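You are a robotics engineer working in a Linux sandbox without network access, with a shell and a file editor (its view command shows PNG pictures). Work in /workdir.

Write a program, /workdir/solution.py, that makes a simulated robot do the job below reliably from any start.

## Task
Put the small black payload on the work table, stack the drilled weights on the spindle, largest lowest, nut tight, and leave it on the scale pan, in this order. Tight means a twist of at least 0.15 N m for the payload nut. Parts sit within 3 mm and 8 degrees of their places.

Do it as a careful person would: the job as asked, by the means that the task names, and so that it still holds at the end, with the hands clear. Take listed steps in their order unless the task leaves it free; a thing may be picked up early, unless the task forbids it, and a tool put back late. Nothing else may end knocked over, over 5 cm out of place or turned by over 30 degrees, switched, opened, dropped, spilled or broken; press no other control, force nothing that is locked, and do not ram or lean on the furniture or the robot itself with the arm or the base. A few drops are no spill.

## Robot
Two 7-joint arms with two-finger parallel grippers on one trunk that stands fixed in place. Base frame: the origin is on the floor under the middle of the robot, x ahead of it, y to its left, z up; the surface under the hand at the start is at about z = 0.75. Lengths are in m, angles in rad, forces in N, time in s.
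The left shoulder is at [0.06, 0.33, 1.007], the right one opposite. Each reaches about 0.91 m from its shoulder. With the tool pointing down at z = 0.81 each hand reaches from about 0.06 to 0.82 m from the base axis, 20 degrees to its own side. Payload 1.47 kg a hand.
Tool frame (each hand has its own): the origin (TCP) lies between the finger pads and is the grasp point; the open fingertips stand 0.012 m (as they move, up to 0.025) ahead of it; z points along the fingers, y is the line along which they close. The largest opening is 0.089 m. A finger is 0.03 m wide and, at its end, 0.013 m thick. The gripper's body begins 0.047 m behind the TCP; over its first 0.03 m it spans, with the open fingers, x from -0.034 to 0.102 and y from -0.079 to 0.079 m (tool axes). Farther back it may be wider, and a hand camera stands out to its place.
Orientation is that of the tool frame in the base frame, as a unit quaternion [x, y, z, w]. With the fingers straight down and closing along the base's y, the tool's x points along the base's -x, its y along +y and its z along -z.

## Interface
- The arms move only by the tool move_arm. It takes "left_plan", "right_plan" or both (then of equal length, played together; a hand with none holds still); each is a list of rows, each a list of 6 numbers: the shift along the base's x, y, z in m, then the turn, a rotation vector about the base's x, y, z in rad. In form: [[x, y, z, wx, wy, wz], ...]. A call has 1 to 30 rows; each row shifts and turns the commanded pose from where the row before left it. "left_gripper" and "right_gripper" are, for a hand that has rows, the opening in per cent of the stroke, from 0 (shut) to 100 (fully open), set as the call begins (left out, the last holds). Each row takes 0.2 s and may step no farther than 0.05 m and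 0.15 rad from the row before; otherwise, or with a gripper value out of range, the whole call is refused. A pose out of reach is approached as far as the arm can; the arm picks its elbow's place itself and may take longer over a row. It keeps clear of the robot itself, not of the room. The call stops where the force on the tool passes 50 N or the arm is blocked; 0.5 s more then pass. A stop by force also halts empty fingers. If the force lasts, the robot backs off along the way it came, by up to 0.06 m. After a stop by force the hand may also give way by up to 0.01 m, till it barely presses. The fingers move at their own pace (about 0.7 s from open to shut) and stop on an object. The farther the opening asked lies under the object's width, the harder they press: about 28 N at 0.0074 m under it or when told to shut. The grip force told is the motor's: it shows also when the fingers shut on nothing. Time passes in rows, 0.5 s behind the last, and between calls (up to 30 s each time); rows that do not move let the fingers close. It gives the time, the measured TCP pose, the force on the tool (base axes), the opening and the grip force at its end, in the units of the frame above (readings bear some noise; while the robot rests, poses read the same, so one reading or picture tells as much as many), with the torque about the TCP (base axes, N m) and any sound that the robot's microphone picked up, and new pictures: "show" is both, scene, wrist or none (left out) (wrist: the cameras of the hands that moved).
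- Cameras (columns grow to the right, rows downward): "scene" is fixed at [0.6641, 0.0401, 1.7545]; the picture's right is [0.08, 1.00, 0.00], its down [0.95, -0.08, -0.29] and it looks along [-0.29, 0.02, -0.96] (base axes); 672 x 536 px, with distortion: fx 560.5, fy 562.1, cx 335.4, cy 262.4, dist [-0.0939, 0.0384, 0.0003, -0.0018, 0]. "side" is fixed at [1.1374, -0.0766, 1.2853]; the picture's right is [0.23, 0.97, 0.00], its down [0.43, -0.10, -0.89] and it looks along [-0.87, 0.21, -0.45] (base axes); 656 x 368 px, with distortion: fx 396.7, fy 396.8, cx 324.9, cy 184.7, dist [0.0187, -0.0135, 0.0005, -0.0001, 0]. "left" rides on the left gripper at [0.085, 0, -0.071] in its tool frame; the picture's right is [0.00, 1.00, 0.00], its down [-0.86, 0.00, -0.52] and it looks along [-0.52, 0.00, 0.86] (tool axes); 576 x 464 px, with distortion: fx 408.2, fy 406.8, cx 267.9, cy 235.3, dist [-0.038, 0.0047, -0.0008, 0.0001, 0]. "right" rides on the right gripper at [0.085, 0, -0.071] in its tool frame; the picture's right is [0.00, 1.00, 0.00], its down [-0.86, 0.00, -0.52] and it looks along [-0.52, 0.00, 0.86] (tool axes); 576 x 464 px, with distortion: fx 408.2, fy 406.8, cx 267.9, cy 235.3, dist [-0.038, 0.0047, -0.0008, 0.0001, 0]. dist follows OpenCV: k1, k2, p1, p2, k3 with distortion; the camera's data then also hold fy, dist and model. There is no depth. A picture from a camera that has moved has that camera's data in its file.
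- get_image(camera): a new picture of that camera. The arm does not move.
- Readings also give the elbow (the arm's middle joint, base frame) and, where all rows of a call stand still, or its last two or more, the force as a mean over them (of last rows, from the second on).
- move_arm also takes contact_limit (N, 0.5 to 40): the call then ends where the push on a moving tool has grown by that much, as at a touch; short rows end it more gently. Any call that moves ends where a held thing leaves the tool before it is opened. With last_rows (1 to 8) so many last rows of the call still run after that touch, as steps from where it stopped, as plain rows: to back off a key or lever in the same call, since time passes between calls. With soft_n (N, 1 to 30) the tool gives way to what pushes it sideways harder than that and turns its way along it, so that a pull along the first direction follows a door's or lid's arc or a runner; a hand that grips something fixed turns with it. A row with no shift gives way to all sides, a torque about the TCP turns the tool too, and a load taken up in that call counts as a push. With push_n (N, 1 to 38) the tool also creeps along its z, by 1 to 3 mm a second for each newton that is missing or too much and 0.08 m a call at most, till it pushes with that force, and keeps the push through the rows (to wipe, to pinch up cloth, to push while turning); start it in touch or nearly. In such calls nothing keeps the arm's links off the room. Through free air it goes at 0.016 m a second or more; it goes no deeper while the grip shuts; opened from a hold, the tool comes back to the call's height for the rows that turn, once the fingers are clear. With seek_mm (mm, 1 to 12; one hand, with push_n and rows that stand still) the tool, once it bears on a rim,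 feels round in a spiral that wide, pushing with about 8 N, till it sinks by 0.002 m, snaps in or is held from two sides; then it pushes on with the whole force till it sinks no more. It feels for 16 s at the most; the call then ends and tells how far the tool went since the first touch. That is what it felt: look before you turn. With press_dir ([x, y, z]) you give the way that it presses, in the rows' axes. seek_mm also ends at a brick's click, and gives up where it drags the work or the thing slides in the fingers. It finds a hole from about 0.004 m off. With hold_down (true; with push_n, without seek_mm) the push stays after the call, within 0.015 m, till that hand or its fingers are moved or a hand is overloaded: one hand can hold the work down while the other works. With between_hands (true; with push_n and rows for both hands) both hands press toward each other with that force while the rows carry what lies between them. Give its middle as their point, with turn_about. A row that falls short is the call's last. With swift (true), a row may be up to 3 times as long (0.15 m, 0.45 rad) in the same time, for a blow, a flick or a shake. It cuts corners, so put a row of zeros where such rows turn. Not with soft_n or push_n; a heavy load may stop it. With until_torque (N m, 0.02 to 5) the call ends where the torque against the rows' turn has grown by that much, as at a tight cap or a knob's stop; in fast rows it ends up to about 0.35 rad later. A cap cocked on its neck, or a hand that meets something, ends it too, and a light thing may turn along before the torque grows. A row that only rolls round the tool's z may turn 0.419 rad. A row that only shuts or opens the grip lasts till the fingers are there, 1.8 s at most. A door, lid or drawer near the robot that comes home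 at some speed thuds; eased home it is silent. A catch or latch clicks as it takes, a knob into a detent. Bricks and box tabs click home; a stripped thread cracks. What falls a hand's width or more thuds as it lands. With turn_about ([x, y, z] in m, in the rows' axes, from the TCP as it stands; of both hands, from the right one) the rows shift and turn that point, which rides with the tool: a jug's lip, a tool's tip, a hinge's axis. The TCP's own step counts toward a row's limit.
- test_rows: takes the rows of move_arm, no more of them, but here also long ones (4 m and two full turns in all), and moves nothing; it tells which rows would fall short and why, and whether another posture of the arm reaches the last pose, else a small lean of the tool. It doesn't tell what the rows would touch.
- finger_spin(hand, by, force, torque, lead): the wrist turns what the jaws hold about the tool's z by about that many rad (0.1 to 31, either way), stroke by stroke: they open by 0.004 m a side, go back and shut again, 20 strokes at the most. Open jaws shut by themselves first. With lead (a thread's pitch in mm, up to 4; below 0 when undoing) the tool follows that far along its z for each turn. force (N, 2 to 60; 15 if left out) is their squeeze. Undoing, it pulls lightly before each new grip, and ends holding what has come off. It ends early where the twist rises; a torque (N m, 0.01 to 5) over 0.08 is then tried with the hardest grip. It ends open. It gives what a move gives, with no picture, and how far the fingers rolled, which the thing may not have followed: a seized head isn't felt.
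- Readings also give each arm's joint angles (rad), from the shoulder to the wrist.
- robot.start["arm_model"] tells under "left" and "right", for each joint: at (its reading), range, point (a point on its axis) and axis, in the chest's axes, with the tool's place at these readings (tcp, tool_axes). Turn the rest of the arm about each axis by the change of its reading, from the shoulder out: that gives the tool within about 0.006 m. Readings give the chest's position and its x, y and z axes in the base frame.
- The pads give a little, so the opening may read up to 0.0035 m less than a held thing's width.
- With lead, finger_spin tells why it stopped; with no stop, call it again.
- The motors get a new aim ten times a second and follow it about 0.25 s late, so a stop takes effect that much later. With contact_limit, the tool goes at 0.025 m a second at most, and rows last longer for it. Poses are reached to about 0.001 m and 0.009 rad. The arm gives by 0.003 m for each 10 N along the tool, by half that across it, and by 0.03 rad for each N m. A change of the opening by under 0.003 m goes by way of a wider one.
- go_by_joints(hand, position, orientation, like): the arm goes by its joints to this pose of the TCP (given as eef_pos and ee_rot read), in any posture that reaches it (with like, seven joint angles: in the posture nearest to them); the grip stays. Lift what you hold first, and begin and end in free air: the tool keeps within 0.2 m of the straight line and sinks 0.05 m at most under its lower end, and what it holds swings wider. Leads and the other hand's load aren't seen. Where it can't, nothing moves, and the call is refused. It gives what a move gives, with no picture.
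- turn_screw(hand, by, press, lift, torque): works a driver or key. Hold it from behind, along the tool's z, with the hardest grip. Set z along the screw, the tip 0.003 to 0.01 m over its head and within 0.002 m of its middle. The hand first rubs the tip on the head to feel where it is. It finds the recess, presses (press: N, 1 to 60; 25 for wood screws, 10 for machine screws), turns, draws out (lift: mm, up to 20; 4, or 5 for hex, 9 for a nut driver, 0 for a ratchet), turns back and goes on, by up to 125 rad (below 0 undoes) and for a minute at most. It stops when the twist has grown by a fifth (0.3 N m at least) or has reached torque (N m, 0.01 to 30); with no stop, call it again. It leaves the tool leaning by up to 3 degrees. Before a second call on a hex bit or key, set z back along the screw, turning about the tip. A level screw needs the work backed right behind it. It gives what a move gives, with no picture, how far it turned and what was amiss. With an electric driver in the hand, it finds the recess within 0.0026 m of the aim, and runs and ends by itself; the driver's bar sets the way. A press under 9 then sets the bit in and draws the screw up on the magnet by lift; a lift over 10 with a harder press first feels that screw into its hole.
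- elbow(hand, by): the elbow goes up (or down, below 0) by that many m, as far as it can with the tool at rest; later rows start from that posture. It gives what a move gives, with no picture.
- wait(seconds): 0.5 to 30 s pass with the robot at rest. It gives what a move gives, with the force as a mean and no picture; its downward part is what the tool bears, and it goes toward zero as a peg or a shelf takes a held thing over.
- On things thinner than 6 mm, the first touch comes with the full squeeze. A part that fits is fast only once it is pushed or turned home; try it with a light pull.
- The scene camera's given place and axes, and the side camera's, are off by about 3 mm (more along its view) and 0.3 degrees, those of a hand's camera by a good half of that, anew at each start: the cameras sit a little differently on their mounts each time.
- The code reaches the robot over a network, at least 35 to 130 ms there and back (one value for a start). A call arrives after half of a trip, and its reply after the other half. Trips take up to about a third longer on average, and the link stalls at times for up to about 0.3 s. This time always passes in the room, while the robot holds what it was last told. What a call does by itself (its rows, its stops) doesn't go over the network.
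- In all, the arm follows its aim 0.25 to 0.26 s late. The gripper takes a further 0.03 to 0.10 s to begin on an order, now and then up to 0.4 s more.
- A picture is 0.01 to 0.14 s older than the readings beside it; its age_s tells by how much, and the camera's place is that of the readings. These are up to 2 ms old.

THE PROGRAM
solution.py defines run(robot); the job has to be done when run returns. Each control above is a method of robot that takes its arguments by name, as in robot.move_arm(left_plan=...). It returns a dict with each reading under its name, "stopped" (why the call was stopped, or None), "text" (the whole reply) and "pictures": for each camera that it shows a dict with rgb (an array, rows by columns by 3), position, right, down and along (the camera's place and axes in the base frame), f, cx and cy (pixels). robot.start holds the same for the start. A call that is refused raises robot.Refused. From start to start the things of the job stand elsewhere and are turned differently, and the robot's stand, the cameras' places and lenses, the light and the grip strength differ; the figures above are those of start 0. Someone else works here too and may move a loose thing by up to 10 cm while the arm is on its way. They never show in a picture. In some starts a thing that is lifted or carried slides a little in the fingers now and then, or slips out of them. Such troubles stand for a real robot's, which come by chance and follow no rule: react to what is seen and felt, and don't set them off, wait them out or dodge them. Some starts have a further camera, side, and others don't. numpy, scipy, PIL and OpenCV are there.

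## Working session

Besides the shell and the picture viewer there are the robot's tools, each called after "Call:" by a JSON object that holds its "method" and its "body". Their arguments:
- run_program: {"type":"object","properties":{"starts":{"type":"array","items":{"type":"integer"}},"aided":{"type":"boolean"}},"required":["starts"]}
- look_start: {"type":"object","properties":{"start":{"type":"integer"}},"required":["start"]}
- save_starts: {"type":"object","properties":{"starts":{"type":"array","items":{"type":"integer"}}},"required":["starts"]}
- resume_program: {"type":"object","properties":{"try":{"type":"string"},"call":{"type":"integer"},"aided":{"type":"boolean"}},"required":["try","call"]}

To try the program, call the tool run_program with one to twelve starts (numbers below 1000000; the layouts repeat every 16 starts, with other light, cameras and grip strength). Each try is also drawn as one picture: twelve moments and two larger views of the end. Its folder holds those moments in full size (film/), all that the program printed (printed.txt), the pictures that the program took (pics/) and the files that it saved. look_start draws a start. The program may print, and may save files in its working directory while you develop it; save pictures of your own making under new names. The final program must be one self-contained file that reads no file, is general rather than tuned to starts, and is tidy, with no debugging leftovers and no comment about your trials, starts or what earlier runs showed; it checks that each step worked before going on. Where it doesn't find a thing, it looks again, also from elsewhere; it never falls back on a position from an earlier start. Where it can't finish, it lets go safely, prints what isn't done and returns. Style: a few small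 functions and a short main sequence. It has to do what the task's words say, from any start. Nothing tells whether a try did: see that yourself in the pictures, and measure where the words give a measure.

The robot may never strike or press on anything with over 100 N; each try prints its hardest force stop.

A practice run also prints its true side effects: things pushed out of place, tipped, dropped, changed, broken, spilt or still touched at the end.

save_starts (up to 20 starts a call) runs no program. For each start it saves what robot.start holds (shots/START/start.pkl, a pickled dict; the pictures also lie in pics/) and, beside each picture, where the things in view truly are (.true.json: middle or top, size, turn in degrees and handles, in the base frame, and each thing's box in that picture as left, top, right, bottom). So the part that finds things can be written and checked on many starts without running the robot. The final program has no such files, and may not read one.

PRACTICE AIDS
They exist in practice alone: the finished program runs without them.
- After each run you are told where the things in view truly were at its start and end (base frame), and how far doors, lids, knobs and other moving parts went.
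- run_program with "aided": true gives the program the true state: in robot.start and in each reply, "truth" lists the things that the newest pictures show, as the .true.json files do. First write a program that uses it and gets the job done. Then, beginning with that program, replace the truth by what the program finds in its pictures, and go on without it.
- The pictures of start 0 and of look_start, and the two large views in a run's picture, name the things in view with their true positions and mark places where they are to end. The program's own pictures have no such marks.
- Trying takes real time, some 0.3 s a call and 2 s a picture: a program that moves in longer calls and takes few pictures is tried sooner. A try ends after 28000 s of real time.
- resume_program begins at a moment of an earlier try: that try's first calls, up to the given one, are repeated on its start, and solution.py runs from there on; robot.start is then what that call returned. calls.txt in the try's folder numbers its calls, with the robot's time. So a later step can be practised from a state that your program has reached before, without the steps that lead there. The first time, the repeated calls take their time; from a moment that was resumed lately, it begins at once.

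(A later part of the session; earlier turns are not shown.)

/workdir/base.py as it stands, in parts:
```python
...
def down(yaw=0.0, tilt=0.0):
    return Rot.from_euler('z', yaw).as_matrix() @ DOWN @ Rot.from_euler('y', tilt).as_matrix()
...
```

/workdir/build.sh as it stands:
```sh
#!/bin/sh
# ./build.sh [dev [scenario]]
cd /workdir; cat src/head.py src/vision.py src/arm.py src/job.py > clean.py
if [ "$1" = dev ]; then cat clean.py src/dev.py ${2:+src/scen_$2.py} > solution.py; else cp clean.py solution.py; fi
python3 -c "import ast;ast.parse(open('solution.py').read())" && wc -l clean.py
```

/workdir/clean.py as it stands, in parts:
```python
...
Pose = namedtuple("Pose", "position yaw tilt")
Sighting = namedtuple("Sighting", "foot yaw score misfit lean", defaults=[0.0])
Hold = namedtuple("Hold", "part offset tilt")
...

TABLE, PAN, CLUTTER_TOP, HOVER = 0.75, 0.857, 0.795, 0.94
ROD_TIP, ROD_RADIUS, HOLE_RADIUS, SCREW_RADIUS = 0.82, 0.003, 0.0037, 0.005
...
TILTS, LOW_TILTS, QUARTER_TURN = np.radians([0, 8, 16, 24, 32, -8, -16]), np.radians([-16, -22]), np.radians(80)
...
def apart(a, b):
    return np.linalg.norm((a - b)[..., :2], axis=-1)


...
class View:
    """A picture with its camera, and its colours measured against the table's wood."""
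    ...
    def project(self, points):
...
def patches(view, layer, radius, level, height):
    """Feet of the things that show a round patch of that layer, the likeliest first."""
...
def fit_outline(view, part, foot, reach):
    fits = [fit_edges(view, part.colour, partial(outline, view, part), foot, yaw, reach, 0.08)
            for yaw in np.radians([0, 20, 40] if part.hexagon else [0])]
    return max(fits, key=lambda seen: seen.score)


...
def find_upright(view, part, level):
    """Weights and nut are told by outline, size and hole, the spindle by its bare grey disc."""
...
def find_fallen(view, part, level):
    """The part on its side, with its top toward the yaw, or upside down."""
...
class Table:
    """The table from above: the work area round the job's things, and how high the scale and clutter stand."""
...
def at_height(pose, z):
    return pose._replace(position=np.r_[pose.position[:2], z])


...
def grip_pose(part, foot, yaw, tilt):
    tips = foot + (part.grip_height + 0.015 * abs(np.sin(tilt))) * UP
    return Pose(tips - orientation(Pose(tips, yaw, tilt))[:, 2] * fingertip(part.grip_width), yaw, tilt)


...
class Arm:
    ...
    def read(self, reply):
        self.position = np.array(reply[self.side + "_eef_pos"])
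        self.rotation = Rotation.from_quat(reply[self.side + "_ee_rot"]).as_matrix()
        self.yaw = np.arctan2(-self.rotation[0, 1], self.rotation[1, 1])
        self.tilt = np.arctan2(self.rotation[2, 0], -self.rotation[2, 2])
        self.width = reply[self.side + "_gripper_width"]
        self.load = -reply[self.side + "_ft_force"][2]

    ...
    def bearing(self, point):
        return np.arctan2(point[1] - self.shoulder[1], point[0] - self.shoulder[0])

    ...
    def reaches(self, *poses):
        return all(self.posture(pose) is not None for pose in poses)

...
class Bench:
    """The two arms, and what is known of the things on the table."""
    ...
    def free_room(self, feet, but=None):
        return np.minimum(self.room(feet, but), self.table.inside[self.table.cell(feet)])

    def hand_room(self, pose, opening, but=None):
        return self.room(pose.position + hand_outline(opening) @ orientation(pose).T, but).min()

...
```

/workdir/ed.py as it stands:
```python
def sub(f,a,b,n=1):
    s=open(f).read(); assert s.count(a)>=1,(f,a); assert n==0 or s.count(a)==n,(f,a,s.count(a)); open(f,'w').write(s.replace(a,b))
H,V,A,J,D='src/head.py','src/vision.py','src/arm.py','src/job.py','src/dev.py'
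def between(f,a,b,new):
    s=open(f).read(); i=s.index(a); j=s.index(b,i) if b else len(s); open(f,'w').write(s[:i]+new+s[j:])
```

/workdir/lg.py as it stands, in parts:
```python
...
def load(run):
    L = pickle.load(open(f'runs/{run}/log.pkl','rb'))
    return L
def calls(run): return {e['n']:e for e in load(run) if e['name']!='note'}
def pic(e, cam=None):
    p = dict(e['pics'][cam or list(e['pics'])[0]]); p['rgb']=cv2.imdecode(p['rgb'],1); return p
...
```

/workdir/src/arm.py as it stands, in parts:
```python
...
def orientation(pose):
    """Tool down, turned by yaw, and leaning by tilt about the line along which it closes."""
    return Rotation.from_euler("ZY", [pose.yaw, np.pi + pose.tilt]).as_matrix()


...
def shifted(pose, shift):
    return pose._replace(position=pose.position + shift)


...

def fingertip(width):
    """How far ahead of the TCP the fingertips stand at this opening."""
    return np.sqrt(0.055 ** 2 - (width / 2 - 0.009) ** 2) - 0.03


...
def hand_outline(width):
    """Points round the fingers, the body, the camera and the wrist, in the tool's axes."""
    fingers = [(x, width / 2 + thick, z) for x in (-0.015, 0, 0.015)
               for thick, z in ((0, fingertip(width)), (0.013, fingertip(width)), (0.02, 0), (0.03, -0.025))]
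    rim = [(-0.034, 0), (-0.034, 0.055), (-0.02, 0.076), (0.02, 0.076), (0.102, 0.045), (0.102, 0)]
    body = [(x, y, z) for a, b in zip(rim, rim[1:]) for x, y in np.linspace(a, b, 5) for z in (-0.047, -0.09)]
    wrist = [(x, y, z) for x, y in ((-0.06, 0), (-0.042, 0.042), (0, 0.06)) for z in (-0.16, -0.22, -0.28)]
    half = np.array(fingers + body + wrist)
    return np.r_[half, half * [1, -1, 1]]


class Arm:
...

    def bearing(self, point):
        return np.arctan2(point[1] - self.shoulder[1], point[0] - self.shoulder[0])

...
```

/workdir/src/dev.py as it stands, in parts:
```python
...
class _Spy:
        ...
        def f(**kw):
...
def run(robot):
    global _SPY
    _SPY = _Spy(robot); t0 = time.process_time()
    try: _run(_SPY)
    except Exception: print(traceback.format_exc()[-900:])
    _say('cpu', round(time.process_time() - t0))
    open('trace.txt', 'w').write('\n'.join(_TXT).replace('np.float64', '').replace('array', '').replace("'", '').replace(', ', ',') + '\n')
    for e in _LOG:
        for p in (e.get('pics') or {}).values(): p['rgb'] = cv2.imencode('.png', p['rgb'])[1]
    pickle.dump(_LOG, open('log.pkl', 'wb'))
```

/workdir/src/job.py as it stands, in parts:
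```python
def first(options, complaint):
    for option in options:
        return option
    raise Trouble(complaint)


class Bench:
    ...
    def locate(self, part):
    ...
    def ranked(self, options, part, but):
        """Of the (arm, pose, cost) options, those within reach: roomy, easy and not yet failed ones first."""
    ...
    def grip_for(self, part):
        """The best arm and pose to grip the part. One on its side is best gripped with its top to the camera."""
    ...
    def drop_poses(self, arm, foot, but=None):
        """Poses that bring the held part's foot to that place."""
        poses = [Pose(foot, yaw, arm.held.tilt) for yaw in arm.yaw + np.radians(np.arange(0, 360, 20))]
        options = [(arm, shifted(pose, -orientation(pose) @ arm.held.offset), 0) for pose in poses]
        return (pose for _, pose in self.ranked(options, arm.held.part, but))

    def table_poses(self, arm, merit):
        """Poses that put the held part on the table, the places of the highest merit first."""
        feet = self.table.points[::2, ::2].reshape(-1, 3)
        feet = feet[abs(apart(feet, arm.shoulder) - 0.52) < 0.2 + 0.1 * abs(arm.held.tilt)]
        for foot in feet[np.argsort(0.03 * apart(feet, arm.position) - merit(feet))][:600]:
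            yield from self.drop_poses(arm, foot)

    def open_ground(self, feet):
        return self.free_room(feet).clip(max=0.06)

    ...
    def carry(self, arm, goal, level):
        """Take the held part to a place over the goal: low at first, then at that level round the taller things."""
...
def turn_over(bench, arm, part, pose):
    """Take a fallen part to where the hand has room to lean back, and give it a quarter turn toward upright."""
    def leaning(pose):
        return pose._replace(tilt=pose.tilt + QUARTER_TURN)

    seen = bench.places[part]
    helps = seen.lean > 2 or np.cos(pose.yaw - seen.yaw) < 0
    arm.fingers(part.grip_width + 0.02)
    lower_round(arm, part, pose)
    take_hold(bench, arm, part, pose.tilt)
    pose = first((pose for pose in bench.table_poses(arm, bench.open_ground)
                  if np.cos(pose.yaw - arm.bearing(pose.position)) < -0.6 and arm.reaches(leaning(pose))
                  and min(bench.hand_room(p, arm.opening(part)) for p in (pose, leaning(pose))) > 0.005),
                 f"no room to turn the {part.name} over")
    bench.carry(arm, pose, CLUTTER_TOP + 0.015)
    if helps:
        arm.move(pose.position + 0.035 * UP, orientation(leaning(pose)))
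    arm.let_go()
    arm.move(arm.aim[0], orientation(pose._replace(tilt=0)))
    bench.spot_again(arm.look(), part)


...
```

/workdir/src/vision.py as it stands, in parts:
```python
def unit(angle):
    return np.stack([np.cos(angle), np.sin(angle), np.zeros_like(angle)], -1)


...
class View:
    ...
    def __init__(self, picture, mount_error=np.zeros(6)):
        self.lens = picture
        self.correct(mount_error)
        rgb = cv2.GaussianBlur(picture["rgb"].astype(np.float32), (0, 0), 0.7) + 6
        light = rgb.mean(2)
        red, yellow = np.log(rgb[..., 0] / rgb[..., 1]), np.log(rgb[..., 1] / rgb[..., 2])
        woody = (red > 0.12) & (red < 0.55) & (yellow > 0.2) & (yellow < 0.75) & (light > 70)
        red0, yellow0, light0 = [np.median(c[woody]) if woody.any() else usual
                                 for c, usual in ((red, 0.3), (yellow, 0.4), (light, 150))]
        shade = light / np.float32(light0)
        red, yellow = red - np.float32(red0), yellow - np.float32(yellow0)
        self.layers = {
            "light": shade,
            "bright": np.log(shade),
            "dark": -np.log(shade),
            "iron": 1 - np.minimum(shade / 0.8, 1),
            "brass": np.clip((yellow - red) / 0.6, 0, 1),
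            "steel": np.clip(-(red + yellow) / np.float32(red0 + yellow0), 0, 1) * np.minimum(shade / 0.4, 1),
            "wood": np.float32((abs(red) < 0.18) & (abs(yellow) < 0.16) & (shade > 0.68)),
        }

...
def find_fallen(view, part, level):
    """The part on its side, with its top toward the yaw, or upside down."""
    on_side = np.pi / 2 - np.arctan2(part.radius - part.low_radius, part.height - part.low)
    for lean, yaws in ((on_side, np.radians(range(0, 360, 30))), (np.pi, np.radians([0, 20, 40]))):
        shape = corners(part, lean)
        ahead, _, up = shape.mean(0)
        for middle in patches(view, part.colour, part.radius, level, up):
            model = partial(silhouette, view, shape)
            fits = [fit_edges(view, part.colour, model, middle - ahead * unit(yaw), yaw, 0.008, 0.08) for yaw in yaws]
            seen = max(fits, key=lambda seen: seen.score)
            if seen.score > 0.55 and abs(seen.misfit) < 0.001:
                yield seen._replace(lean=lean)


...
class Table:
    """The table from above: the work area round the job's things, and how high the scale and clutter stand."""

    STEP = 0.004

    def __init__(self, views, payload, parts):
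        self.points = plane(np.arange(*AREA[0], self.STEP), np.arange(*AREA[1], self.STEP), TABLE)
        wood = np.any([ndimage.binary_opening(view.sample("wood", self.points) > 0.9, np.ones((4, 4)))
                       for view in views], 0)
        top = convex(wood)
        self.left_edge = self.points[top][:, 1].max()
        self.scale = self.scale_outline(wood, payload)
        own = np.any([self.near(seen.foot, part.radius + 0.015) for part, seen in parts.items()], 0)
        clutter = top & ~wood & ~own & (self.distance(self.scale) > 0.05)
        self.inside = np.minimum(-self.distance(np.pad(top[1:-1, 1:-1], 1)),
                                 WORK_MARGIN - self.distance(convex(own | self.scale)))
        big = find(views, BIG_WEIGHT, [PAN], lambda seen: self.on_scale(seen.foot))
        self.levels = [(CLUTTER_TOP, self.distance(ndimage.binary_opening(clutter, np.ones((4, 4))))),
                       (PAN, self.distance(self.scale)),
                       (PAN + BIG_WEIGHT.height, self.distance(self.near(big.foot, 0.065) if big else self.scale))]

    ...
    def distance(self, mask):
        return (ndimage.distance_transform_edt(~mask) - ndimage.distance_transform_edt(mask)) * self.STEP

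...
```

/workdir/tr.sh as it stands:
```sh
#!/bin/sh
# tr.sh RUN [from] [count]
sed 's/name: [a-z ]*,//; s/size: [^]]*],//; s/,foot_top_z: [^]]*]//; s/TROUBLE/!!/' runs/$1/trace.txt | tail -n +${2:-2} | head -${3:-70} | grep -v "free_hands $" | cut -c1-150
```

```bash
cd /workdir && for s in 3 8; do echo "#### $s"; ./tr.sh 024_start$s 7 200 | grep -v "skim\|take_hold\|put_on_table\|free_hands" | sed 's/,room.*,lean/ lean/; s/turned[^,]*,//' | cut -c1-130; done
```

```text
#### 3
===== payload
28 t63 approach (pay,l,([0.657,0.267,0.776]),yaw,189,tilt,0 lean,0,(1.39))
33 t78 turn_over !! no room to turn the payload over
   --
43 t121 approach (pay,l,([0.657,0.266,0.776]),yaw,189,tilt,0 lean,0,(1.38))
   end {centre: [0.657,0.267,0.768],yaw: 9.0,tilt: 0}
===== large weight
54 t147 approach (lar,r,([0.288,0.193,0.778]),yaw,339,tilt,-8 lean,0,(0.7))
70 t212 turn_over ((1.4),{centre: [0.337,-0.011,0.771],yaw: 110.0,tilt: 82})
73 t220 approach (lar,r,([ 0.329,-0.012, 0.779]),yaw,5,tilt,-16 lean,82,(0.86))
77 t235 turn_over !! the hand touched something on its way to the large weight
   --
85 t248 approach (lar,r,([ 0.329,-0.012, 0.779]),yaw,5,tilt,-16 lean,82,(0.86))
98 t307 turn_over (0.0,{centre: [0.314,0.008,0.76],yaw: -24.0,tilt: 0})
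101 t312 approach (lar,r,([0.313,0.01 ,0.776]),yaw,156,tilt,0 lean,0,(0.93))
   end {centre: [0.314,0.009,0.76],yaw: -24.0,tilt: 0}
===== medium weight
112 t336 approach (med,r,([0.538,0.045,0.777]),yaw,107,tilt,0 lean,0,(0.83))
117 t352 turn_over !! no room to turn the medium weight over
   --
127 t399 approach (med,r,([0.537,0.046,0.777]),yaw,88,tilt,0 lean,0,(0.84))
   end {centre: [0.538,0.044,0.758],yaw: 88.0,tilt: 0}
===== small weight
139 t429 approach (sma,l,([0.683,0.056,0.778]),yaw,166,tilt,0 lean,0,(0.82))
  ! 148 go_by_joints stopped (left hand): the held thing left the tool; the commanded pose is now the measured one []
148 t475 turn_over !! the small weight slipped out of the fingers
  ! 150 move_arm None [(left hand out of reach,approached as far as the arm can,row 4 (row 4: the arm is stretched; short by 0.017
   --
  ! 151 move_arm None [(left hand out of reach,approached as far as the arm can,row 1 (row 1: the arm is stretched; short by 0.014
165 t512 approach (sma,l,([0.651,0.068,0.781]),yaw,90,tilt,-16 lean,82,(0.84))
169 t526 turn_over !! no room to turn the small weight over
179 t570 approach (sma,l,([0.648,0.076,0.781]),yaw,91,tilt,-16 lean,82,(0.88))
183 t584 turn_over !! no room to turn the small weight over
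   end {centre: [0.648,0.081,0.763],yaw: -168.0,tilt: 83}
===== nut
266 t801 approach !! the nut is not where it was seen
   --
333 t959 approach !! the nut is not where it was seen
388 t1100 approach !! the nut is not where it was seen
   end {centre: [0.672,-0.08,0.757],yaw: 146.0,tilt: 0}
cpu 784
#### 8
===== payload
29 t61 approach (pay,l,([0.401,0.212,0.776]),yaw,315,tilt,0 lean,0,(1.34))
45 t106 turn_over ((1.4),{centre: [0.365,0.216,0.773],yaw: -5.0,tilt: 82})
48 t114 approach (pay,r,([0.363,0.212,0.779]),yaw,70,tilt,-16 lean,82,(0.75))
54 t133 turn_over !! no room to turn the payload over
   --
65 t182 approach (pay,r,([0.375,0.22 ,0.779]),yaw,70,tilt,-16 lean,82,(0.74))
78 t221 turn_over (0.0,{centre: [0.369,0.214,0.768],yaw: -140.0,tilt: 0})
81 t226 approach (pay,r,([0.37 ,0.215,0.776]),yaw,280,tilt,0 lean,0,(1.38))
   end {centre: [0.37,0.213,0.768],yaw: -140.0,tilt: 0}
===== large weight
91 t251 approach (lar,r,([ 0.425,-0.045, 0.776]),yaw,139,tilt,0 lean,0,(0.96))
106 t295 turn_over ((1.4),{centre: [0.383,-0.038,0.771],yaw: 73.0,tilt: 82})
109 t303 approach (lar,r,([ 0.372,-0.037, 0.779]),yaw,357,tilt,-16 lean,82,(0.88))
123 t337 turn_over (3.1,{centre: [0.381,-0.002,0.76],yaw: -113.0,tilt: 180})
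   --
126 t344 approach (lar,r,([ 0.375,-0.005, 0.779]),yaw,37,tilt,-16 lean,180,(0.98))
139 t406 turn_over ((1.4),{centre: [0.353,0.023,0.771],yaw: 163.0,tilt: 82})
142 t414 approach (lar,r,([0.351,0.02 ,0.779]),yaw,59,tilt,-16 lean,82,(0.91))
155 t446 turn_over ((1.4),{centre: [0.349,-0.052,0.771],yaw: -76.0,tilt: 82})
158 t454 approach (lar,r,([ 0.338,-0.051, 0.779]),yaw,359,tilt,-16 lean,82,(0.88))
172 t493 turn_over (0.0,{centre: [0.357,-0.002,0.76],yaw: -131.0,tilt: 0})
179 t508 approach (lar,l,([ 0.357,-0.003, 0.776]),yaw,49,tilt,0 lean,0,(0.95))
   end {centre: [0.357,-0.003,0.76],yaw: -131.0,tilt: 0}
===== medium weight
190 t531 approach (med,l,([ 0.508,-0.066, 0.777]),yaw,95,tilt,0 lean,0,(0.98))
205 t572 turn_over ((1.4),{centre: [0.533,-0.029,0.766],yaw: 96.0,tilt: 83})
208 t580 approach (med,l,([ 0.519,-0.028, 0.781]),yaw,355,tilt,-16 lean,83,(0.94))
222 t618 turn_over (3.1,{centre: [0.52,-0.038,0.758],yaw: 25.0,tilt: 180})
   --
225 t623 approach (med,l,([ 0.527,-0.038, 0.781]),yaw,174,tilt,-16 lean,180,(0.95))
229 t638 turn_over !! no room to turn the medium weight over
239 t685 approach (med,l,([ 0.522,-0.038, 0.781]),yaw,14,tilt,-16 lean,180,(0.96))
243 t699 turn_over !! no room to turn the medium weight over
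   end {centre: [0.52,-0.038,0.758],yaw: 25.0,tilt: 180}
===== small weight
253 t745 approach (sma,l,([ 0.612,-0.038, 0.778]),yaw,100,tilt,0 lean,0,(0.86))
270 t821 turn_over ((1.4),{centre: [0.61,-0.031,0.756],yaw: -19.0,tilt: 0})
273 t828 approach (sma,r,([0.345,0.132,0.782]),yaw,40,tilt,-22 lean,82,(0.94))
  ! 282 move_arm stopped in row 3 (right hand): the held thing left the tool; the commanded pose is now the measured one []
282 t881 turn_over !! the small weight slipped out of the fingers
   --
298 t917 approach (sma,r,([0.312,0.153,0.781]),yaw,79,tilt,-16 lean,82,(0.91))
311 t979 turn_over (0.0,{centre: [0.61,-0.031,0.756],yaw: -19.0,tilt: 0})
314 t984 approach (sma,r,([0.344,0.177,0.778]),yaw,210,tilt,0 lean,0,(0.66))
   end {centre: [0.61,-0.031,0.756],yaw: -19.0,tilt: 0}
===== nut
331 t1036 approach (nut,r,([ 0.67 ,-0.06 , 0.778]),yaw,60,tilt,0 lean,0,(0.83))
336 t1058 turn_over !! no room to turn the nut over
   --
346 t1108 approach (nut,r,([ 0.665,-0.059, 0.778]),yaw,40,tilt,0 lean,0,(0.87))
   end {centre: [0.671,-0.06,0.757],yaw: -138.0,tilt: 0}
cpu 816
```

```bash
cd /workdir && cat > t_dbg2.py <<'E'
import sys; from lg import *
import clean as S
run=sys.argv[1]; part=getattr(S,sys.argv[2])
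C=calls(run); ims=[]
for n in range(int(sys.argv[3]),int(sys.argv[4])):
    e=C.get(n)
    if not e or not e['pics']: continue
    p=pic(e); v=S.View(p); cam=list(e['pics'])[0]
    out=[(f.__name__[5:8],lv,s.foot[:2].round(3).tolist(),round(s.score,2),round(s.misfit*1000,1),round(s.lean,1)) for lv in (S.TABLE,S.PAN) for f in (S.find_upright,S.find_fallen) for s in f(v,part,lv)]
    print(n,cam,e['r'].get(cam+'_eef_pos'),str(out).replace('np.float64','').replace(' ',''))
    ims.append(cv2.resize(p['rgb'][...,::-1],(432,348)))
ims=ims[:6]+[ims[0]*0]*(6-len(ims[:6]))
cv2.imwrite('viz/dbg.png',np.vstack([np.hstack(ims[:3]),np.hstack(ims[3:6])]))
E
python3 t_dbg2.py 024_start3 NUT 188 225
```

```text
190 left [0.6492, 0.0853, 0.9413] []
194 right [0.6712, -0.0821, 0.9401] [('upr',0.75,[0.672,-0.077],(0.92),(-0.1),0.0),('fal',0.75,[0.672,-0.076],(0.93),(0.1),3.1)]
197 right [0.6703, -0.0692, 0.9399] []
199 right [0.3, 0.0202, 1.0403] []
201 right [0.4998, -0.0595, 1.0403] [('upr',0.75,[0.671,-0.08],(0.85),(-0.0),0.0),('fal',0.75,[0.68,-0.078],(0.71),(0.9),(1.6)),('fal',0.75,[0.758,-0.175],(0.64),(-0.7),(1.6)),('fal',0.75,[0.673,-0.08],(0.82),(0.2),3.1)]
204 left [0.68, 0.0496, 1.0391] [('upr',0.75,[0.671,-0.082],(0.89),(0.2),0.0),('fal',0.75,[0.671,-0.083],(0.9),(0.4),3.1)]
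206 left [0.5995, 0.2, 1.0798] [('upr',0.75,[0.672,-0.083],(0.73),(0.6),0.0),('fal',0.75,[0.672,-0.086],(0.69),(0.7),3.1)]
207 scene None [('upr',0.75,[0.669,-0.08],(0.68),(0.9),0.0),('fal',0.75,[0.665,-0.295],(0.66),(-0.5),(1.6)),('fal',0.75,[0.67,-0.082],(0.68),(0.8),3.1),('upr',0.857,[0.663,-0.031],(0.7),(-0.5),0.0),('fal',0.857,[0.664,-0.033],(0.71),(-0.6),3.1)]
210 left [0.6676, -0.0772, 0.9402] []
213 right [0.2998, 0.0199, 1.0401] []
215 right [0.4997, -0.0598, 1.0402] [('upr',0.75,[0.671,-0.08],(0.85),(-0.0),0.0),('fal',0.75,[0.68,-0.079],(0.73),(0.8),(1.6)),('fal',0.75,[0.759,-0.175],(0.63),(-0.5),(1.6)),('fal',0.75,[0.673,-0.08],(0.85),(0.2),3.1)]
218 left [0.68, 0.05, 1.04] [('upr',0.75,[0.671,-0.082],(0.88),(0.2),0.0),('fal',0.75,[0.671,-0.083],(0.89),(0.4),3.1)]
220 left [0.6002, 0.1999, 1.0803] [('upr',0.75,[0.672,-0.083],(0.74),(0.7),0.0),('fal',0.75,[0.664,-0.073],(0.59),(0.8),(1.6)),('fal',0.75,[0.673,-0.086],(0.71),(0.8),3.1)]
221 scene None [('upr',0.75,[0.669,-0.08],(0.68),(0.8),0.0),('fal',0.75,[0.573,-0.302],(0.59),(-0.1),(1.6)),('fal',0.75,[0.665,-0.296],(0.67),(-0.3),(1.6)),('fal',0.75,[0.67,-0.082],(0.69),(0.7),3.1),('upr',0.857,[0.663,-0.031],(0.69),(-0.6),0.0),('fal',0.857,[0.664,-0.033],(0.71),(-0.7),3.1)]
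224 left [0.6672, -0.0774, 0.9403] []
```

View /workdir/viz/dbg.png

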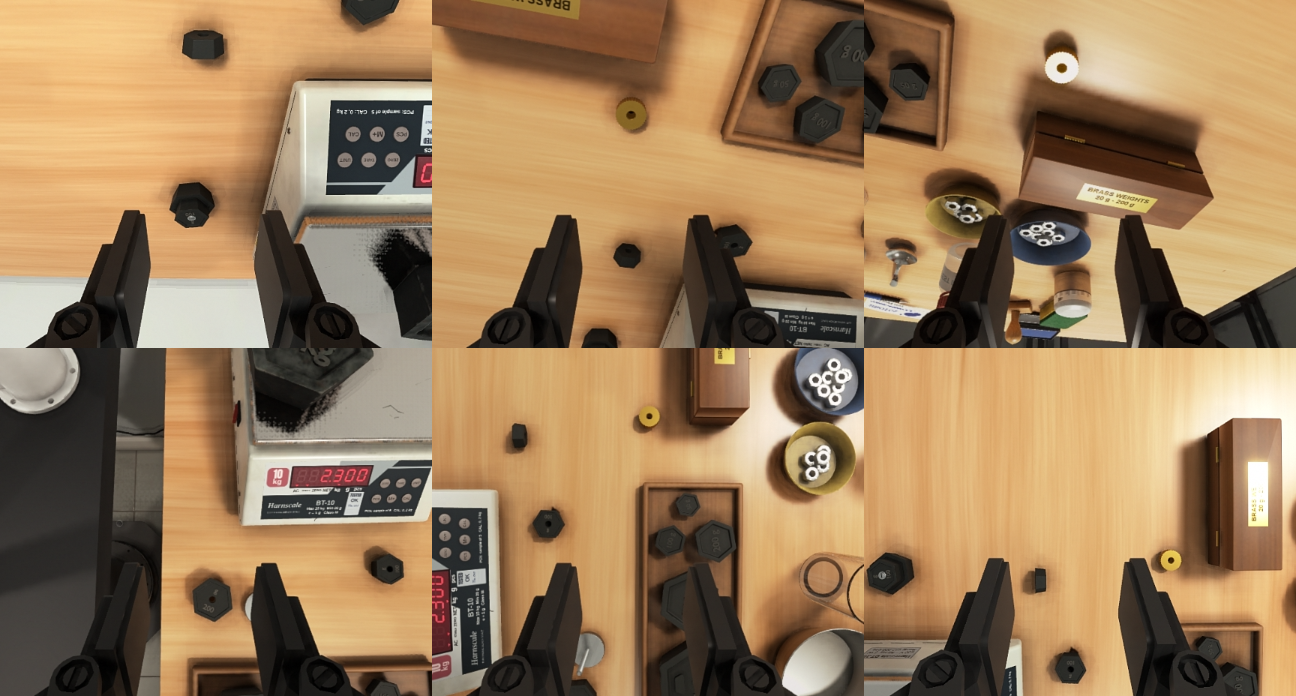

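```bash
cd /workdir && cat > t_inv.py <<'E'
import sys, collections; from lg import *
import clean as S
names={S.LARGE:'large drilled weight',S.MEDIUM:'medium drilled weight',S.SMALL:'small drilled weight',S.NUT:'payload nut',S.PAYLOAD:'small black payload'}
R=collections.defaultdict(list)
for run in sys.argv[1:]:
    C=calls(run)
    for n,e in C.items():
        if not e['pics'] or not e['truth']: continue
        cam=list(e['pics'])[0]
        if cam=='scene' or abs(e['r'][cam+'_eef_pos'][2]-0.94)>0.005: continue
        v=None
        for part,nm in names.items():
            t=e['truth'].get(nm)
            if not t or t['centre'][2]>0.775 or S.apart(np.array(t['centre']),np.array(e['r'][cam+'_eef_pos']))>0.03: continue
            v=v or S.View(pic(e)); c=np.array(t['centre'])
            near=lambda it:[s for s in it if S.apart(s.foot,c)<0.03]
            up=near((S.find_payload if part is S.PAYLOAD else S.find_upright)(v,part,S.TABLE)); fa=near(S.find_fallen(v,part,S.TABLE))
            b=lambda L:int(100*max([s.score for s in L],default=0))
            R[part.name,round(t['tilt']/90)].append((b(up),b([s for s in fa if s.lean<2]),b([s for s in fa if s.lean>2])))
for k in sorted(R): print(k,' '.join('%d/%d/%d'%x for x in R[k]))
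E
python3 t_inv.py 024_start8 024_start3 022_start2 022_start9 022_start12 022_start15 017_start3 2>&1 | cut -c1-420
```

```text
('large weight', 0) 95/0/58 80/0/58 81/0/0 94/0/56 96/0/59 70/0/0 86/0/0 93/0/56 95/0/55 89/0/0 0/0/0 0/0/0 0/0/0 85/0/0 61/0/0 0/0/0 96/0/56 0/0/0 0/0/0 82/0/0 0/0/0 0/0/0 0/0/0 72/0/0
('large weight', 1) 0/92/0 0/88/0 0/82/0 0/91/0 0/92/0 0/88/0 0/92/0 0/86/0 0/84/0 0/85/0
('large weight', 2) 0/0/97 0/0/97
('medium weight', 0) 97/0/65 82/0/0 79/0/55 83/0/56 84/0/56 80/0/63 89/0/68 89/0/59 82/0/57 80/0/55 85/0/0
('medium weight', 1) 0/85/0 0/94/0
('medium weight', 2) 63/0/89 0/0/94 0/0/56 0/0/57 0/0/58
('nut', 0) 92/0/93 0/0/0 0/0/0 0/0/0 0/0/0 0/0/0 0/0/0 91/0/91 0/0/0 91/0/93 0/0/0 90/0/90 0/0/0 90/0/92 0/0/0 91/0/91 0/0/0 89/0/91 0/0/0 88/0/89 0/0/0 86/0/88 94/0/93 89/0/87 90/0/91 0/0/0 0/0/0 0/0/0 0/0/0 0/0/0 0/0/0 0/0/0 0/0/0 0/0/0 0/0/0 0/0/0 0/0/0 0/0/0 0/0/0 0/0/0 0/0/0 0/0/0 0/0/0 0/0/0 0/0/0 0/0/0 0/0/0 0/0/0 0/0/0 0/0/0 0/0/0 0/0/0 0/0/0 0/0/0 0/0/0
('payload', 0) 132/0/61 134/0/61 136/0/60 138/0/60 135/0/59 140/0/0 139/0/0 127/0/0 137/0/0 137/0/0 129/0/56 137/0/59 135/0/55
('payload', 1) 0/59/0 0/75/0 0/60/0 0/74/0
('small weight', 0) 81/0/72 94/0/83 0/0/0 81/0/80 89/0/73 93/0/79 97/0/83 71/0/67 77/0/59
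('small weight', 1) 0/84/0 0/84/0 0/87/0 0/83/0
('small weight', 2) 69/0/78 0/0/63 69/0/77 0/0/63 69/0/78 0/0/73 70/0/78 0/0/63 69/0/78 0/0/71 0/0/71 71/0/78 0/0/63 71/0/78 0/0/64 74/0/78 0/0/64 70/0/78 0/0/63 0/0/71 0/0/71 0/0/69 0/0/68 71/0/78
```

```bash
cd /workdir && cat > off.py <<'E'
import pickle, glob, importlib, time; from lg import *
import clean as S
class Fake:
    Refused=RuntimeError
    def __init__(s,k): s.start=pickle.load(open(f'shots/{k%16}/start.pkl','rb'))
PARTS={p.name:p for p in (S.PAYLOAD,S.SPINDLE,*S.SEATS)}
def bench(run):
    k=int(run.split('start')[1]); b=S.Bench(Fake(k))
    T=[e for e in load(run) if e.get('kind')=='table'][0]
    b.table=S.Table.__new__(S.Table); vars(b.table).update(T['table'])
    b.places={PARTS[n]:S.Sighting(*v) for n,v in T['places'].items()}; b.pan_spot=b.places[S.PAYLOAD].foot
    b.left.wall=max(b.left.wall,b.table.left_edge)+0.005
    return b
E
cat > t_turn.py <<'E'
from off import *
for run in ['022_start%d'%k for k in (2,3,5,9,10,12,14,15)]+['024_start8']:
    b=bench(run); out=[]
    for arm in b.arms:
        feet=b.table.points[::6,::6].reshape(-1,3); feet=feet[b.free_room(feet)>0.035]
        res=[]
        for t1,lim in ((64,-0.6),(64,0.1),(56,0.1),(40,0.1)):
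            n=0
            for f in feet:
                for yaw in np.radians(np.arange(0,360,30)):
                    if np.cos(yaw-arm.bearing(f))>lim: continue
                    p=S.grip_pose(S.MEDIUM,f,yaw,np.radians(-16)); q=p._replace(tilt=np.radians(t1))
                    if b.hand_room(q,0.05)>0.005 and arm.reaches(q,S.at_height(p,0.84)): n+=1; break
            res.append(n)
        out.append((arm.side[0],len(feet),res))
    print(run,out,flush=True)
E
time python3 t_turn.py
```

```text
022_start2 [('r', 139, [13, 21, 23, 25]), ('l', 139, [5, 15, 22, 26])]
022_start3 [('r', 151, [5, 16, 21, 32]), ('l', 151, [4, 48, 54, 61])]
022_start5 [('r', 102, [6, 10, 15, 15]), ('l', 102, [3, 37, 49, 49])]
022_start9 [('r', 156, [17, 34, 42, 43]), ('l', 156, [2, 28, 39, 42])]
022_start10 [('r', 97, [1, 5, 8, 9]), ('l', 97, [0, 4, 18, 19])]
022_start12 [('r', 177, [11, 25, 41, 45]), ('l', 177, [1, 49, 67, 74])]
022_start14 [('r', 111, [4, 8, 7, 7]), ('l', 111, [8, 56, 67, 63])]
022_start15 [('r', 133, [17, 26, 32, 32]), ('l', 133, [4, 48, 72, 66])]
024_start8 [('r', 127, [12, 22, 24, 27]), ('l', 127, [6, 25, 34, 35])]
real	2m46.086s
user	2m45.460s
sys	0m0.768s
```

```bash
cd /workdir && python3 - <<'E'
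from ed import *
sub(V,'''        self.layers = {
''','''        brass = np.clip((yellow - red) / 0.6, 0, 1)
        glare = ndimage.binary_dilation(rgb.min(2) > 240, iterations=2)
        brass[ndimage.binary_propagation(glare & (brass > 0.5), mask=glare)] = 1
        self.layers = {
''')
sub(V,'''"brass": np.clip((yellow - red) / 0.6, 0, 1),''','''"brass": brass,''')
sub(V,'''    """The part on its side, with its top toward the yaw, or upside down."""
    on_side = np.pi / 2 - np.arctan2(part.radius - part.low_radius, part.height - part.low)
    for lean, yaws in ((on_side, np.radians(range(0, 360, 30))), (np.pi, np.radians([0, 20, 40]))):
''','''    """The part on its side, with its top toward the yaw, or a hexagonal one upside down."""
    on_side = np.pi / 2 - np.arctan2(part.radius - part.low_radius, part.height - part.low)
    for lean, yaws in [(on_side, np.radians(range(0, 360, 30)))] + [(np.pi, np.radians([0, 20, 40]))] * part.hexagon:
''')
sub(V,'seen.score > 0.55 and abs(seen.misfit) < 0.001','seen.score > 0.5 and abs(seen.misfit) < 0.001')
sub(V,'''        clutter = top & ~wood & ~own & (self.distance(self.scale) > 0.05)
''','''        clutter = ndimage.binary_opening(top & ~wood & ~own & (self.distance(self.scale) > 0.05), np.ones((4, 4)))
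''')
sub(V,'''        self.levels = [(CLUTTER_TOP, self.distance(ndimage.binary_opening(clutter, np.ones((4, 4))))),
''','''        tall = clutter & (self.inside < -0.05) | (self.points[..., 1] > self.left_edge)
        self.levels = [(CLUTTER_TOP, self.distance(clutter)),
                       (TALL_TOP, self.distance(tall)),
''')
sub(V,'''the work area round the job's things, and how high the scale and clutter stand."""''','''the work area round the job's things, and how high all else is taken to stand."""''')
sub(H,'TABLE, PAN, CLUTTER_TOP, HOVER = 0.75, 0.857, 0.795, 0.94','TABLE, PAN, CLUTTER_TOP, TALL_TOP, HOVER = 0.75, 0.857, 0.795, 0.97, 0.94')
sub(A,'for z in (-0.16, -0.22, -0.28)]','for z in (-0.16, -0.23, -0.3)]')
sub(A,'''    def bearing(self, point):''','''    def holding_at(self, foot, yaw):
        """The pose that brings the held part's foot to that place."""
        pose = Pose(foot, yaw, self.held.tilt)
        return shifted(pose, -orientation(pose) @ self.held.offset)

    def bearing(self, point):''')
sub(J,'''        """Poses that bring the held part's foot to that place."""
        poses = [Pose(foot, yaw, arm.held.tilt) for yaw in arm.yaw + np.radians(np.arange(0, 360, 20))]
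        options = [(arm, shifted(pose, -orientation(pose) @ arm.held.offset), 0) for pose in poses]
''','''        """Poses that bring the held part's foot to that place, the best first."""
        options = [(arm, arm.holding_at(foot, yaw), 0) for yaw in arm.yaw + np.radians(np.arange(0, 360, 20))]
''')
sub(J,'''    def open_ground(self, feet):''','''    def turning_poses(self, arm):
        """Poses that put the held part on the table, and leave the hand room to lean back by a quarter turn."""
        feet = self.table.points[::5, ::5].reshape(-1, 3)
        for clear, swing in ((0.045, 0), (0.045, 30), (0.045, 60), (0.035, 90), (0.025, 75), (0.025, 45)):
            for foot in sorted(feet[self.free_room(feet) > clear], key=partial(apart, arm.position)):
                for yaw in arm.bearing(foot) + np.pi + np.radians([swing, -swing]):
                    pose = arm.holding_at(foot, yaw)
                    way = [pose, leaning_back(pose), at_height(pose, HOVER - 0.1)]
                    if min(self.hand_room(p, arm.width + 0.016) for p in way) > 0.005 and arm.reaches(*way):
                        yield pose

    def open_ground(self, feet):''')
between(J,'''    def leaning(pose):''','''    seen = bench.places[part]
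    helps''','')
between(J,'''    pose = first((pose for pose in bench.table_poses(arm, bench.open_ground)''','''    bench.carry(arm, pose, CLUTTER_TOP + 0.015)
    if helps''','''    pose = first(bench.turning_poses(arm), f"no room to turn the {part.name} over")
''')
sub(J,'orientation(leaning(pose))','orientation(leaning_back(pose))')
sub(A,'''def fingertip(width):''','''def leaning_back(pose):
    return pose._replace(tilt=pose.tilt + QUARTER_TURN)


def fingertip(width):''')
E
./build.sh dev lay; python3 t_inv.py 024_start3 022_start2 022_start9 022_start12 | grep nut | cut -c1-600
cat > t_turn.py <<'E'
from off import *
for run in ['022_start%d'%k for k in (2,3,5,9,10,12,14,15)]+['024_start8']:
    b=bench(run); out=[]
    for arm in b.arms:
        f=b.places.pop(S.MEDIUM,None) or f; p=S.grip_pose(S.MEDIUM,f.foot,1,np.radians(-16)); arm.position=p.position; arm.width=0.046
        arm.held=S.Hold(S.MEDIUM,S.orientation(p).T@(f.foot-p.position),p.tilt); t=time.time()
        q=next(b.turning_poses(arm),None)
        out.append((arm.side[0],q and (q.position.round(2).tolist(),round(np.degrees(q.yaw-arm.bearing(q.position)-np.pi))),round(time.time()-t,1)))
    print(run,out,flush=True)
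E
python3 t_turn.py
```

```text
1037 clean.py
('nut', 0) 92/51/0 0/0/0 0/0/0 0/0/0 0/0/0 0/0/0 0/0/0 91/0/0 0/0/0 91/51/0 0/0/0 90/0/0 0/0/0 90/51/0 0/0/0 91/51/0 0/0/0 89/51/0 0/0/0 88/50/0 0/0/0 86/0/0 94/52/0 89/51/0
022_start2 [('r', ([0.33, 0.0, 0.78], 89), 3.9), ('l', ([0.34, 0.05, 0.78], -44), 7.5)]
022_start3 [('r', ([0.59, 0.02, 0.78], -30), 1.0), ('l', ([0.59, 0.02, 0.78], 30), 0.5)]
022_start5 [('r', ([0.25, 0.1, 0.78], -74), 2.9), ('l', ([0.67, 0.1, 0.78], 30), 0.3)]
022_start9 [('r', ([0.34, 0.19, 0.78], 0), 0.3), ('l', ([0.36, 0.26, 0.78], 59), 1.4)]
022_start10 [('r', None, 4.4), ('l', ([0.34, 0.37, 0.78], 74), 3.7)]
022_start12 [('r', ([0.37, 0.02, 0.78], -59), 3.5), ('l', ([0.67, 0.04, 0.78], 60), 1.5)]
022_start14 [('r', ([0.31, 0.12, 0.78], -59), 2.2), ('l', ([0.67, 0.12, 0.78], 30), 0.4)]
022_start15 [('r', None, 6.0), ('l', ([0.68, 0.07, 0.78], -60), 0.9)]
024_start8 [('r', ([0.38, 0.21, 0.78], 0), 0.2), ('l', ([0.53, -0.04, 0.78], 30), 0.4)]
```

```bash
cd /workdir && cat > t_gl.py <<'E'
from lg import *
import clean as S
from functools import partial
C=calls('024_start3'); ims=[]
for n in (197,210):
    e=C[n]; p=pic(e); v=S.View(p); c=np.array([0.672,-0.08,0.75]); u,w=map(int,v.project(c+[0,0,.007]))
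    cut=lambda a:cv2.resize(np.ascontiguousarray(a[max(w-40,0):w+40,u-40:u+40]),(320,320),interpolation=0)
    ims+= [cut(p['rgb'][...,::-1]),cv2.cvtColor(np.uint8(255*cut(v.layers['brass'])),8)]
    print([ (f.round(3)) for f in S.patches(v,'brass',0.0127,0.75,0.011)][:3], S.fit_outline(v,S.NUT,c,0.006), p['rgb'][w-3:w+3,u+10].tolist())
cv2.imwrite('viz/dbg.png',np.hstack(ims))
E
python3 t_gl.py
```

```text
[array([ 0.67 , -0.076,  0.75 ])] Sighting(foot=array([ 0.6725, -0.0819,  0.75  ]), yaw=np.float64(4.073317836321558e-15), score=np.float64(0.377392943353216), misfit=np.float64(-5.290254391080949e-05), lean=0.0) [[239, 236, 227], [237, 234, 227], [238, 235, 228], [239, 235, 230], [240, 236, 231], [240, 236, 231]]
[array([ 0.672, -0.074,  0.75 ])] Sighting(foot=array([ 0.6735, -0.0796,  0.75  ]), yaw=np.float64(-7.635819379493239e-16), score=np.float64(0.37032161289289783), misfit=np.float64(1.7687242091050025e-05), lean=0.0) [[255, 255, 255], [255, 255, 255], [254, 254, 253], [255, 254, 251], [255, 255, 247], [255, 255, 241]]
```

View /workdir/viz/dbg.png

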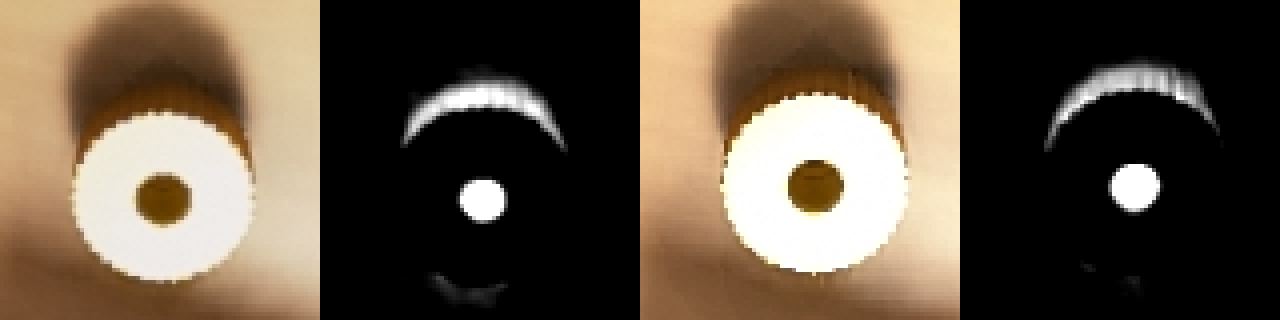

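```bash
cd /workdir && python3 - <<'E'
from ed import *
between(V,'''        glare = ndimage.binary_dilation(rgb''','''        self.layers = {''','''        steel = np.clip(-(red + yellow) / np.float32(red0 + yellow0), 0, 1) * np.minimum(shade / 0.4, 1)
        glare = ndimage.binary_dilation((steel > 0.8) & (shade > 1.1))
        bore = ndimage.binary_dilation(ndimage.binary_fill_holes(glare) & ~glare & (brass > 0.5), iterations=4)
        brass[glare & ndimage.binary_propagation(bore, mask=glare)] = 1
''')
sub(V,'''"steel": np.clip(-(red + yellow) / np.float32(red0 + yellow0), 0, 1) * np.minimum(shade / 0.4, 1),''','''"steel": steel,''')
E
./build.sh dev lay; python3 t_gl.py | cut -c1-200; python3 t_inv.py 024_start3 022_start2 022_start9 022_start12 | grep nut | cut -c1-600
```

```text
1039 clean.py
[array([ 0.672, -0.084,  0.75 ])] Sighting(foot=array([ 0.6727, -0.0821,  0.75  ]), yaw=np.float64(-1.0102007419781262e-14), score=np.float64(0.8136364328731153), misfit=np.float64(0.00015670183323545
[array([ 0.674, -0.08 ,  0.75 ])] Sighting(foot=array([ 0.6745, -0.0818,  0.75  ]), yaw=np.float64(-3.2788666282971385e-14), score=np.float64(0.5869423868442409), misfit=np.float64(-0.0011627046508114
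('nut', 0) 92/51/0 0/55/0 0/54/0 0/54/0 0/53/0 0/54/0 0/53/0 91/0/0 0/58/0 91/51/0 0/58/0 90/0/0 0/59/0 90/51/0 0/56/0 91/51/0 0/56/0 89/51/0 0/61/0 88/50/0 0/57/0 86/0/0 94/52/0 89/51/0
```

```bash
cd /workdir && python3 t_dbg2.py 024_start3 NUT 197 198; python3 t_gl.py >/dev/null
```

```text
197 right [0.6703, -0.0692, 0.9399] [('fal',0.75,[0.668,-0.075],(0.56),(0.0),(1.6))]
```

View /workdir/viz/dbg.png

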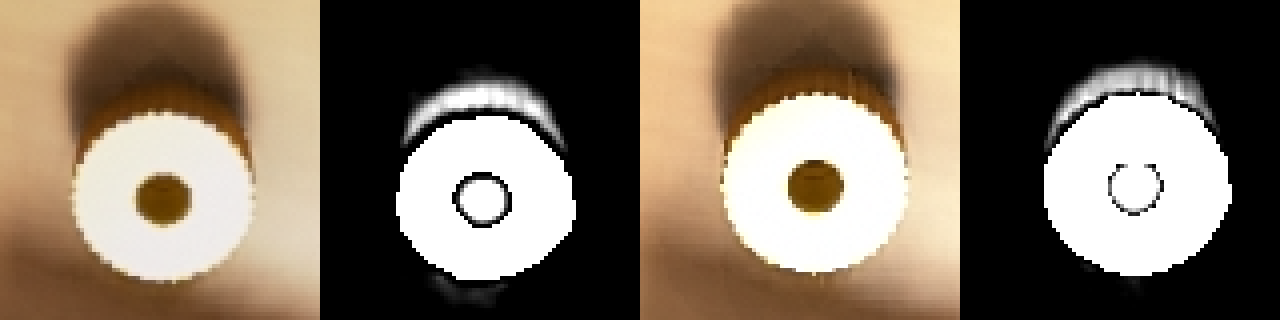

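```bash
cd /workdir && python3 - <<'E'
from ed import *
sub(V,'''"brass": brass,''','''"brass": ndimage.grey_closing(brass, 5),''')
E
./build.sh dev lay; python3 t_inv.py 024_start3 022_start2 022_start9 022_start12 | grep nut | cut -c1-600
cat > t_sv.py <<'E'
# survey detection of nut: old vs new
import sys; from lg import *
import clean as S
for run in sys.argv[1:]:
    C=calls(run); out=[]
    for n,e in list(C.items())[:12]:
        if not e['pics'] or not e['truth']: continue
        t=e['truth'].get('payload nut'); v=S.View(pic(e))
        out+=[(round(s.score,2), round(1000*S.apart(s.foot,np.array(t['centre']))) if t else '?') for s in S.find_upright(v,S.NUT,S.TABLE)]
    bo=[[round(float(s.score),2) for lv in (S.TABLE,S.PAN) for s in S.find_upright(S.View(pic(e)),S.BOLTED,lv)] for e in [e for e in C.values() if e['pics']][-2:]]
    print(run,str(out).replace('np.float64','').replace(' ',''),bo)
E
python3 t_sv.py 022_start{2,3,9,10,12,14,15}
```

```text
1039 clean.py
('nut', 0) 92/52/0 78/0/0 78/50/0 78/51/0 80/0/0 78/52/0 78/0/0 90/50/0 76/0/0 92/51/0 80/0/0 91/50/0 78/0/0 90/51/0 75/0/0 90/51/0 79/0/0 91/50/0 74/0/0 88/50/0 74/0/0 86/51/0 94/52/0 89/52/0
022_start2 [((0.96),1),((0.91),1),((0.97),4)] [[0.81], [0.9]]
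022_start3 [((0.85),1),((0.9),2),((0.68),3),((0.68),3)] [[0.76], [0.92]]
022_start9 [((0.94),2),((0.93),2),((0.98),8)] [[0.85], [0.88]]
022_start10 [((0.96),2),((0.92),2),((0.96),8)] [[0.87], [0.89]]
022_start12 [((0.93),5),((0.88),3),((0.94),3),((0.94),4)] [[0.86], [0.87]]
022_start14 [((0.94),3),((0.88),2),((0.86),4),((0.87),3),((0.89),4)] [[0.71], [0.91]]
022_start15 [((0.93),1),((0.98),1),((0.93),2),((0.87),7)] [[0.81], [0.9]]
```

```bash
cd /workdir && python3 - <<'E'
from ed import *
between(J,'''    def grip_for(self, part):''','''    def drop_poses(''','''    def grip_for(self, part):
        """The best arm and pose to grip the part."""
        def cost(arm, yaw, tilt, aside):
            wrong_end = np.cos(yaw - seen.yaw) if lying else 0
            cramped = seen.lean > 0 and arm is self.right
            return max(0.025 * tilt, -0.04 * tilt) + 0.7 * abs(aside) + 0.005 * (wrong_end + cramped)

        seen = self.locate(part)
        lying = 0 < seen.lean < 2
        foot = seen.foot + 0.015 * lying * unit(seen.yaw)
        yaws = seen.yaw + np.radians(np.arange(0, 360, 180 if lying else 60 if part.hexagon else 20))
        options = [(arm, grip_pose(part, foot + aside * unit(yaw), yaw, tilt), cost(arm, yaw, tilt, aside))
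                   for arm in self.arms for yaw in yaws
                   for tilt in (LOW_TILTS if seen.lean else TILTS) for aside in (0, 0.006, -0.006)]
        return first(self.ranked(options, part, part), f"no way to get at the {part.name}")

''')
E
./build.sh dev lay
```

```text
1043 clean.py
```

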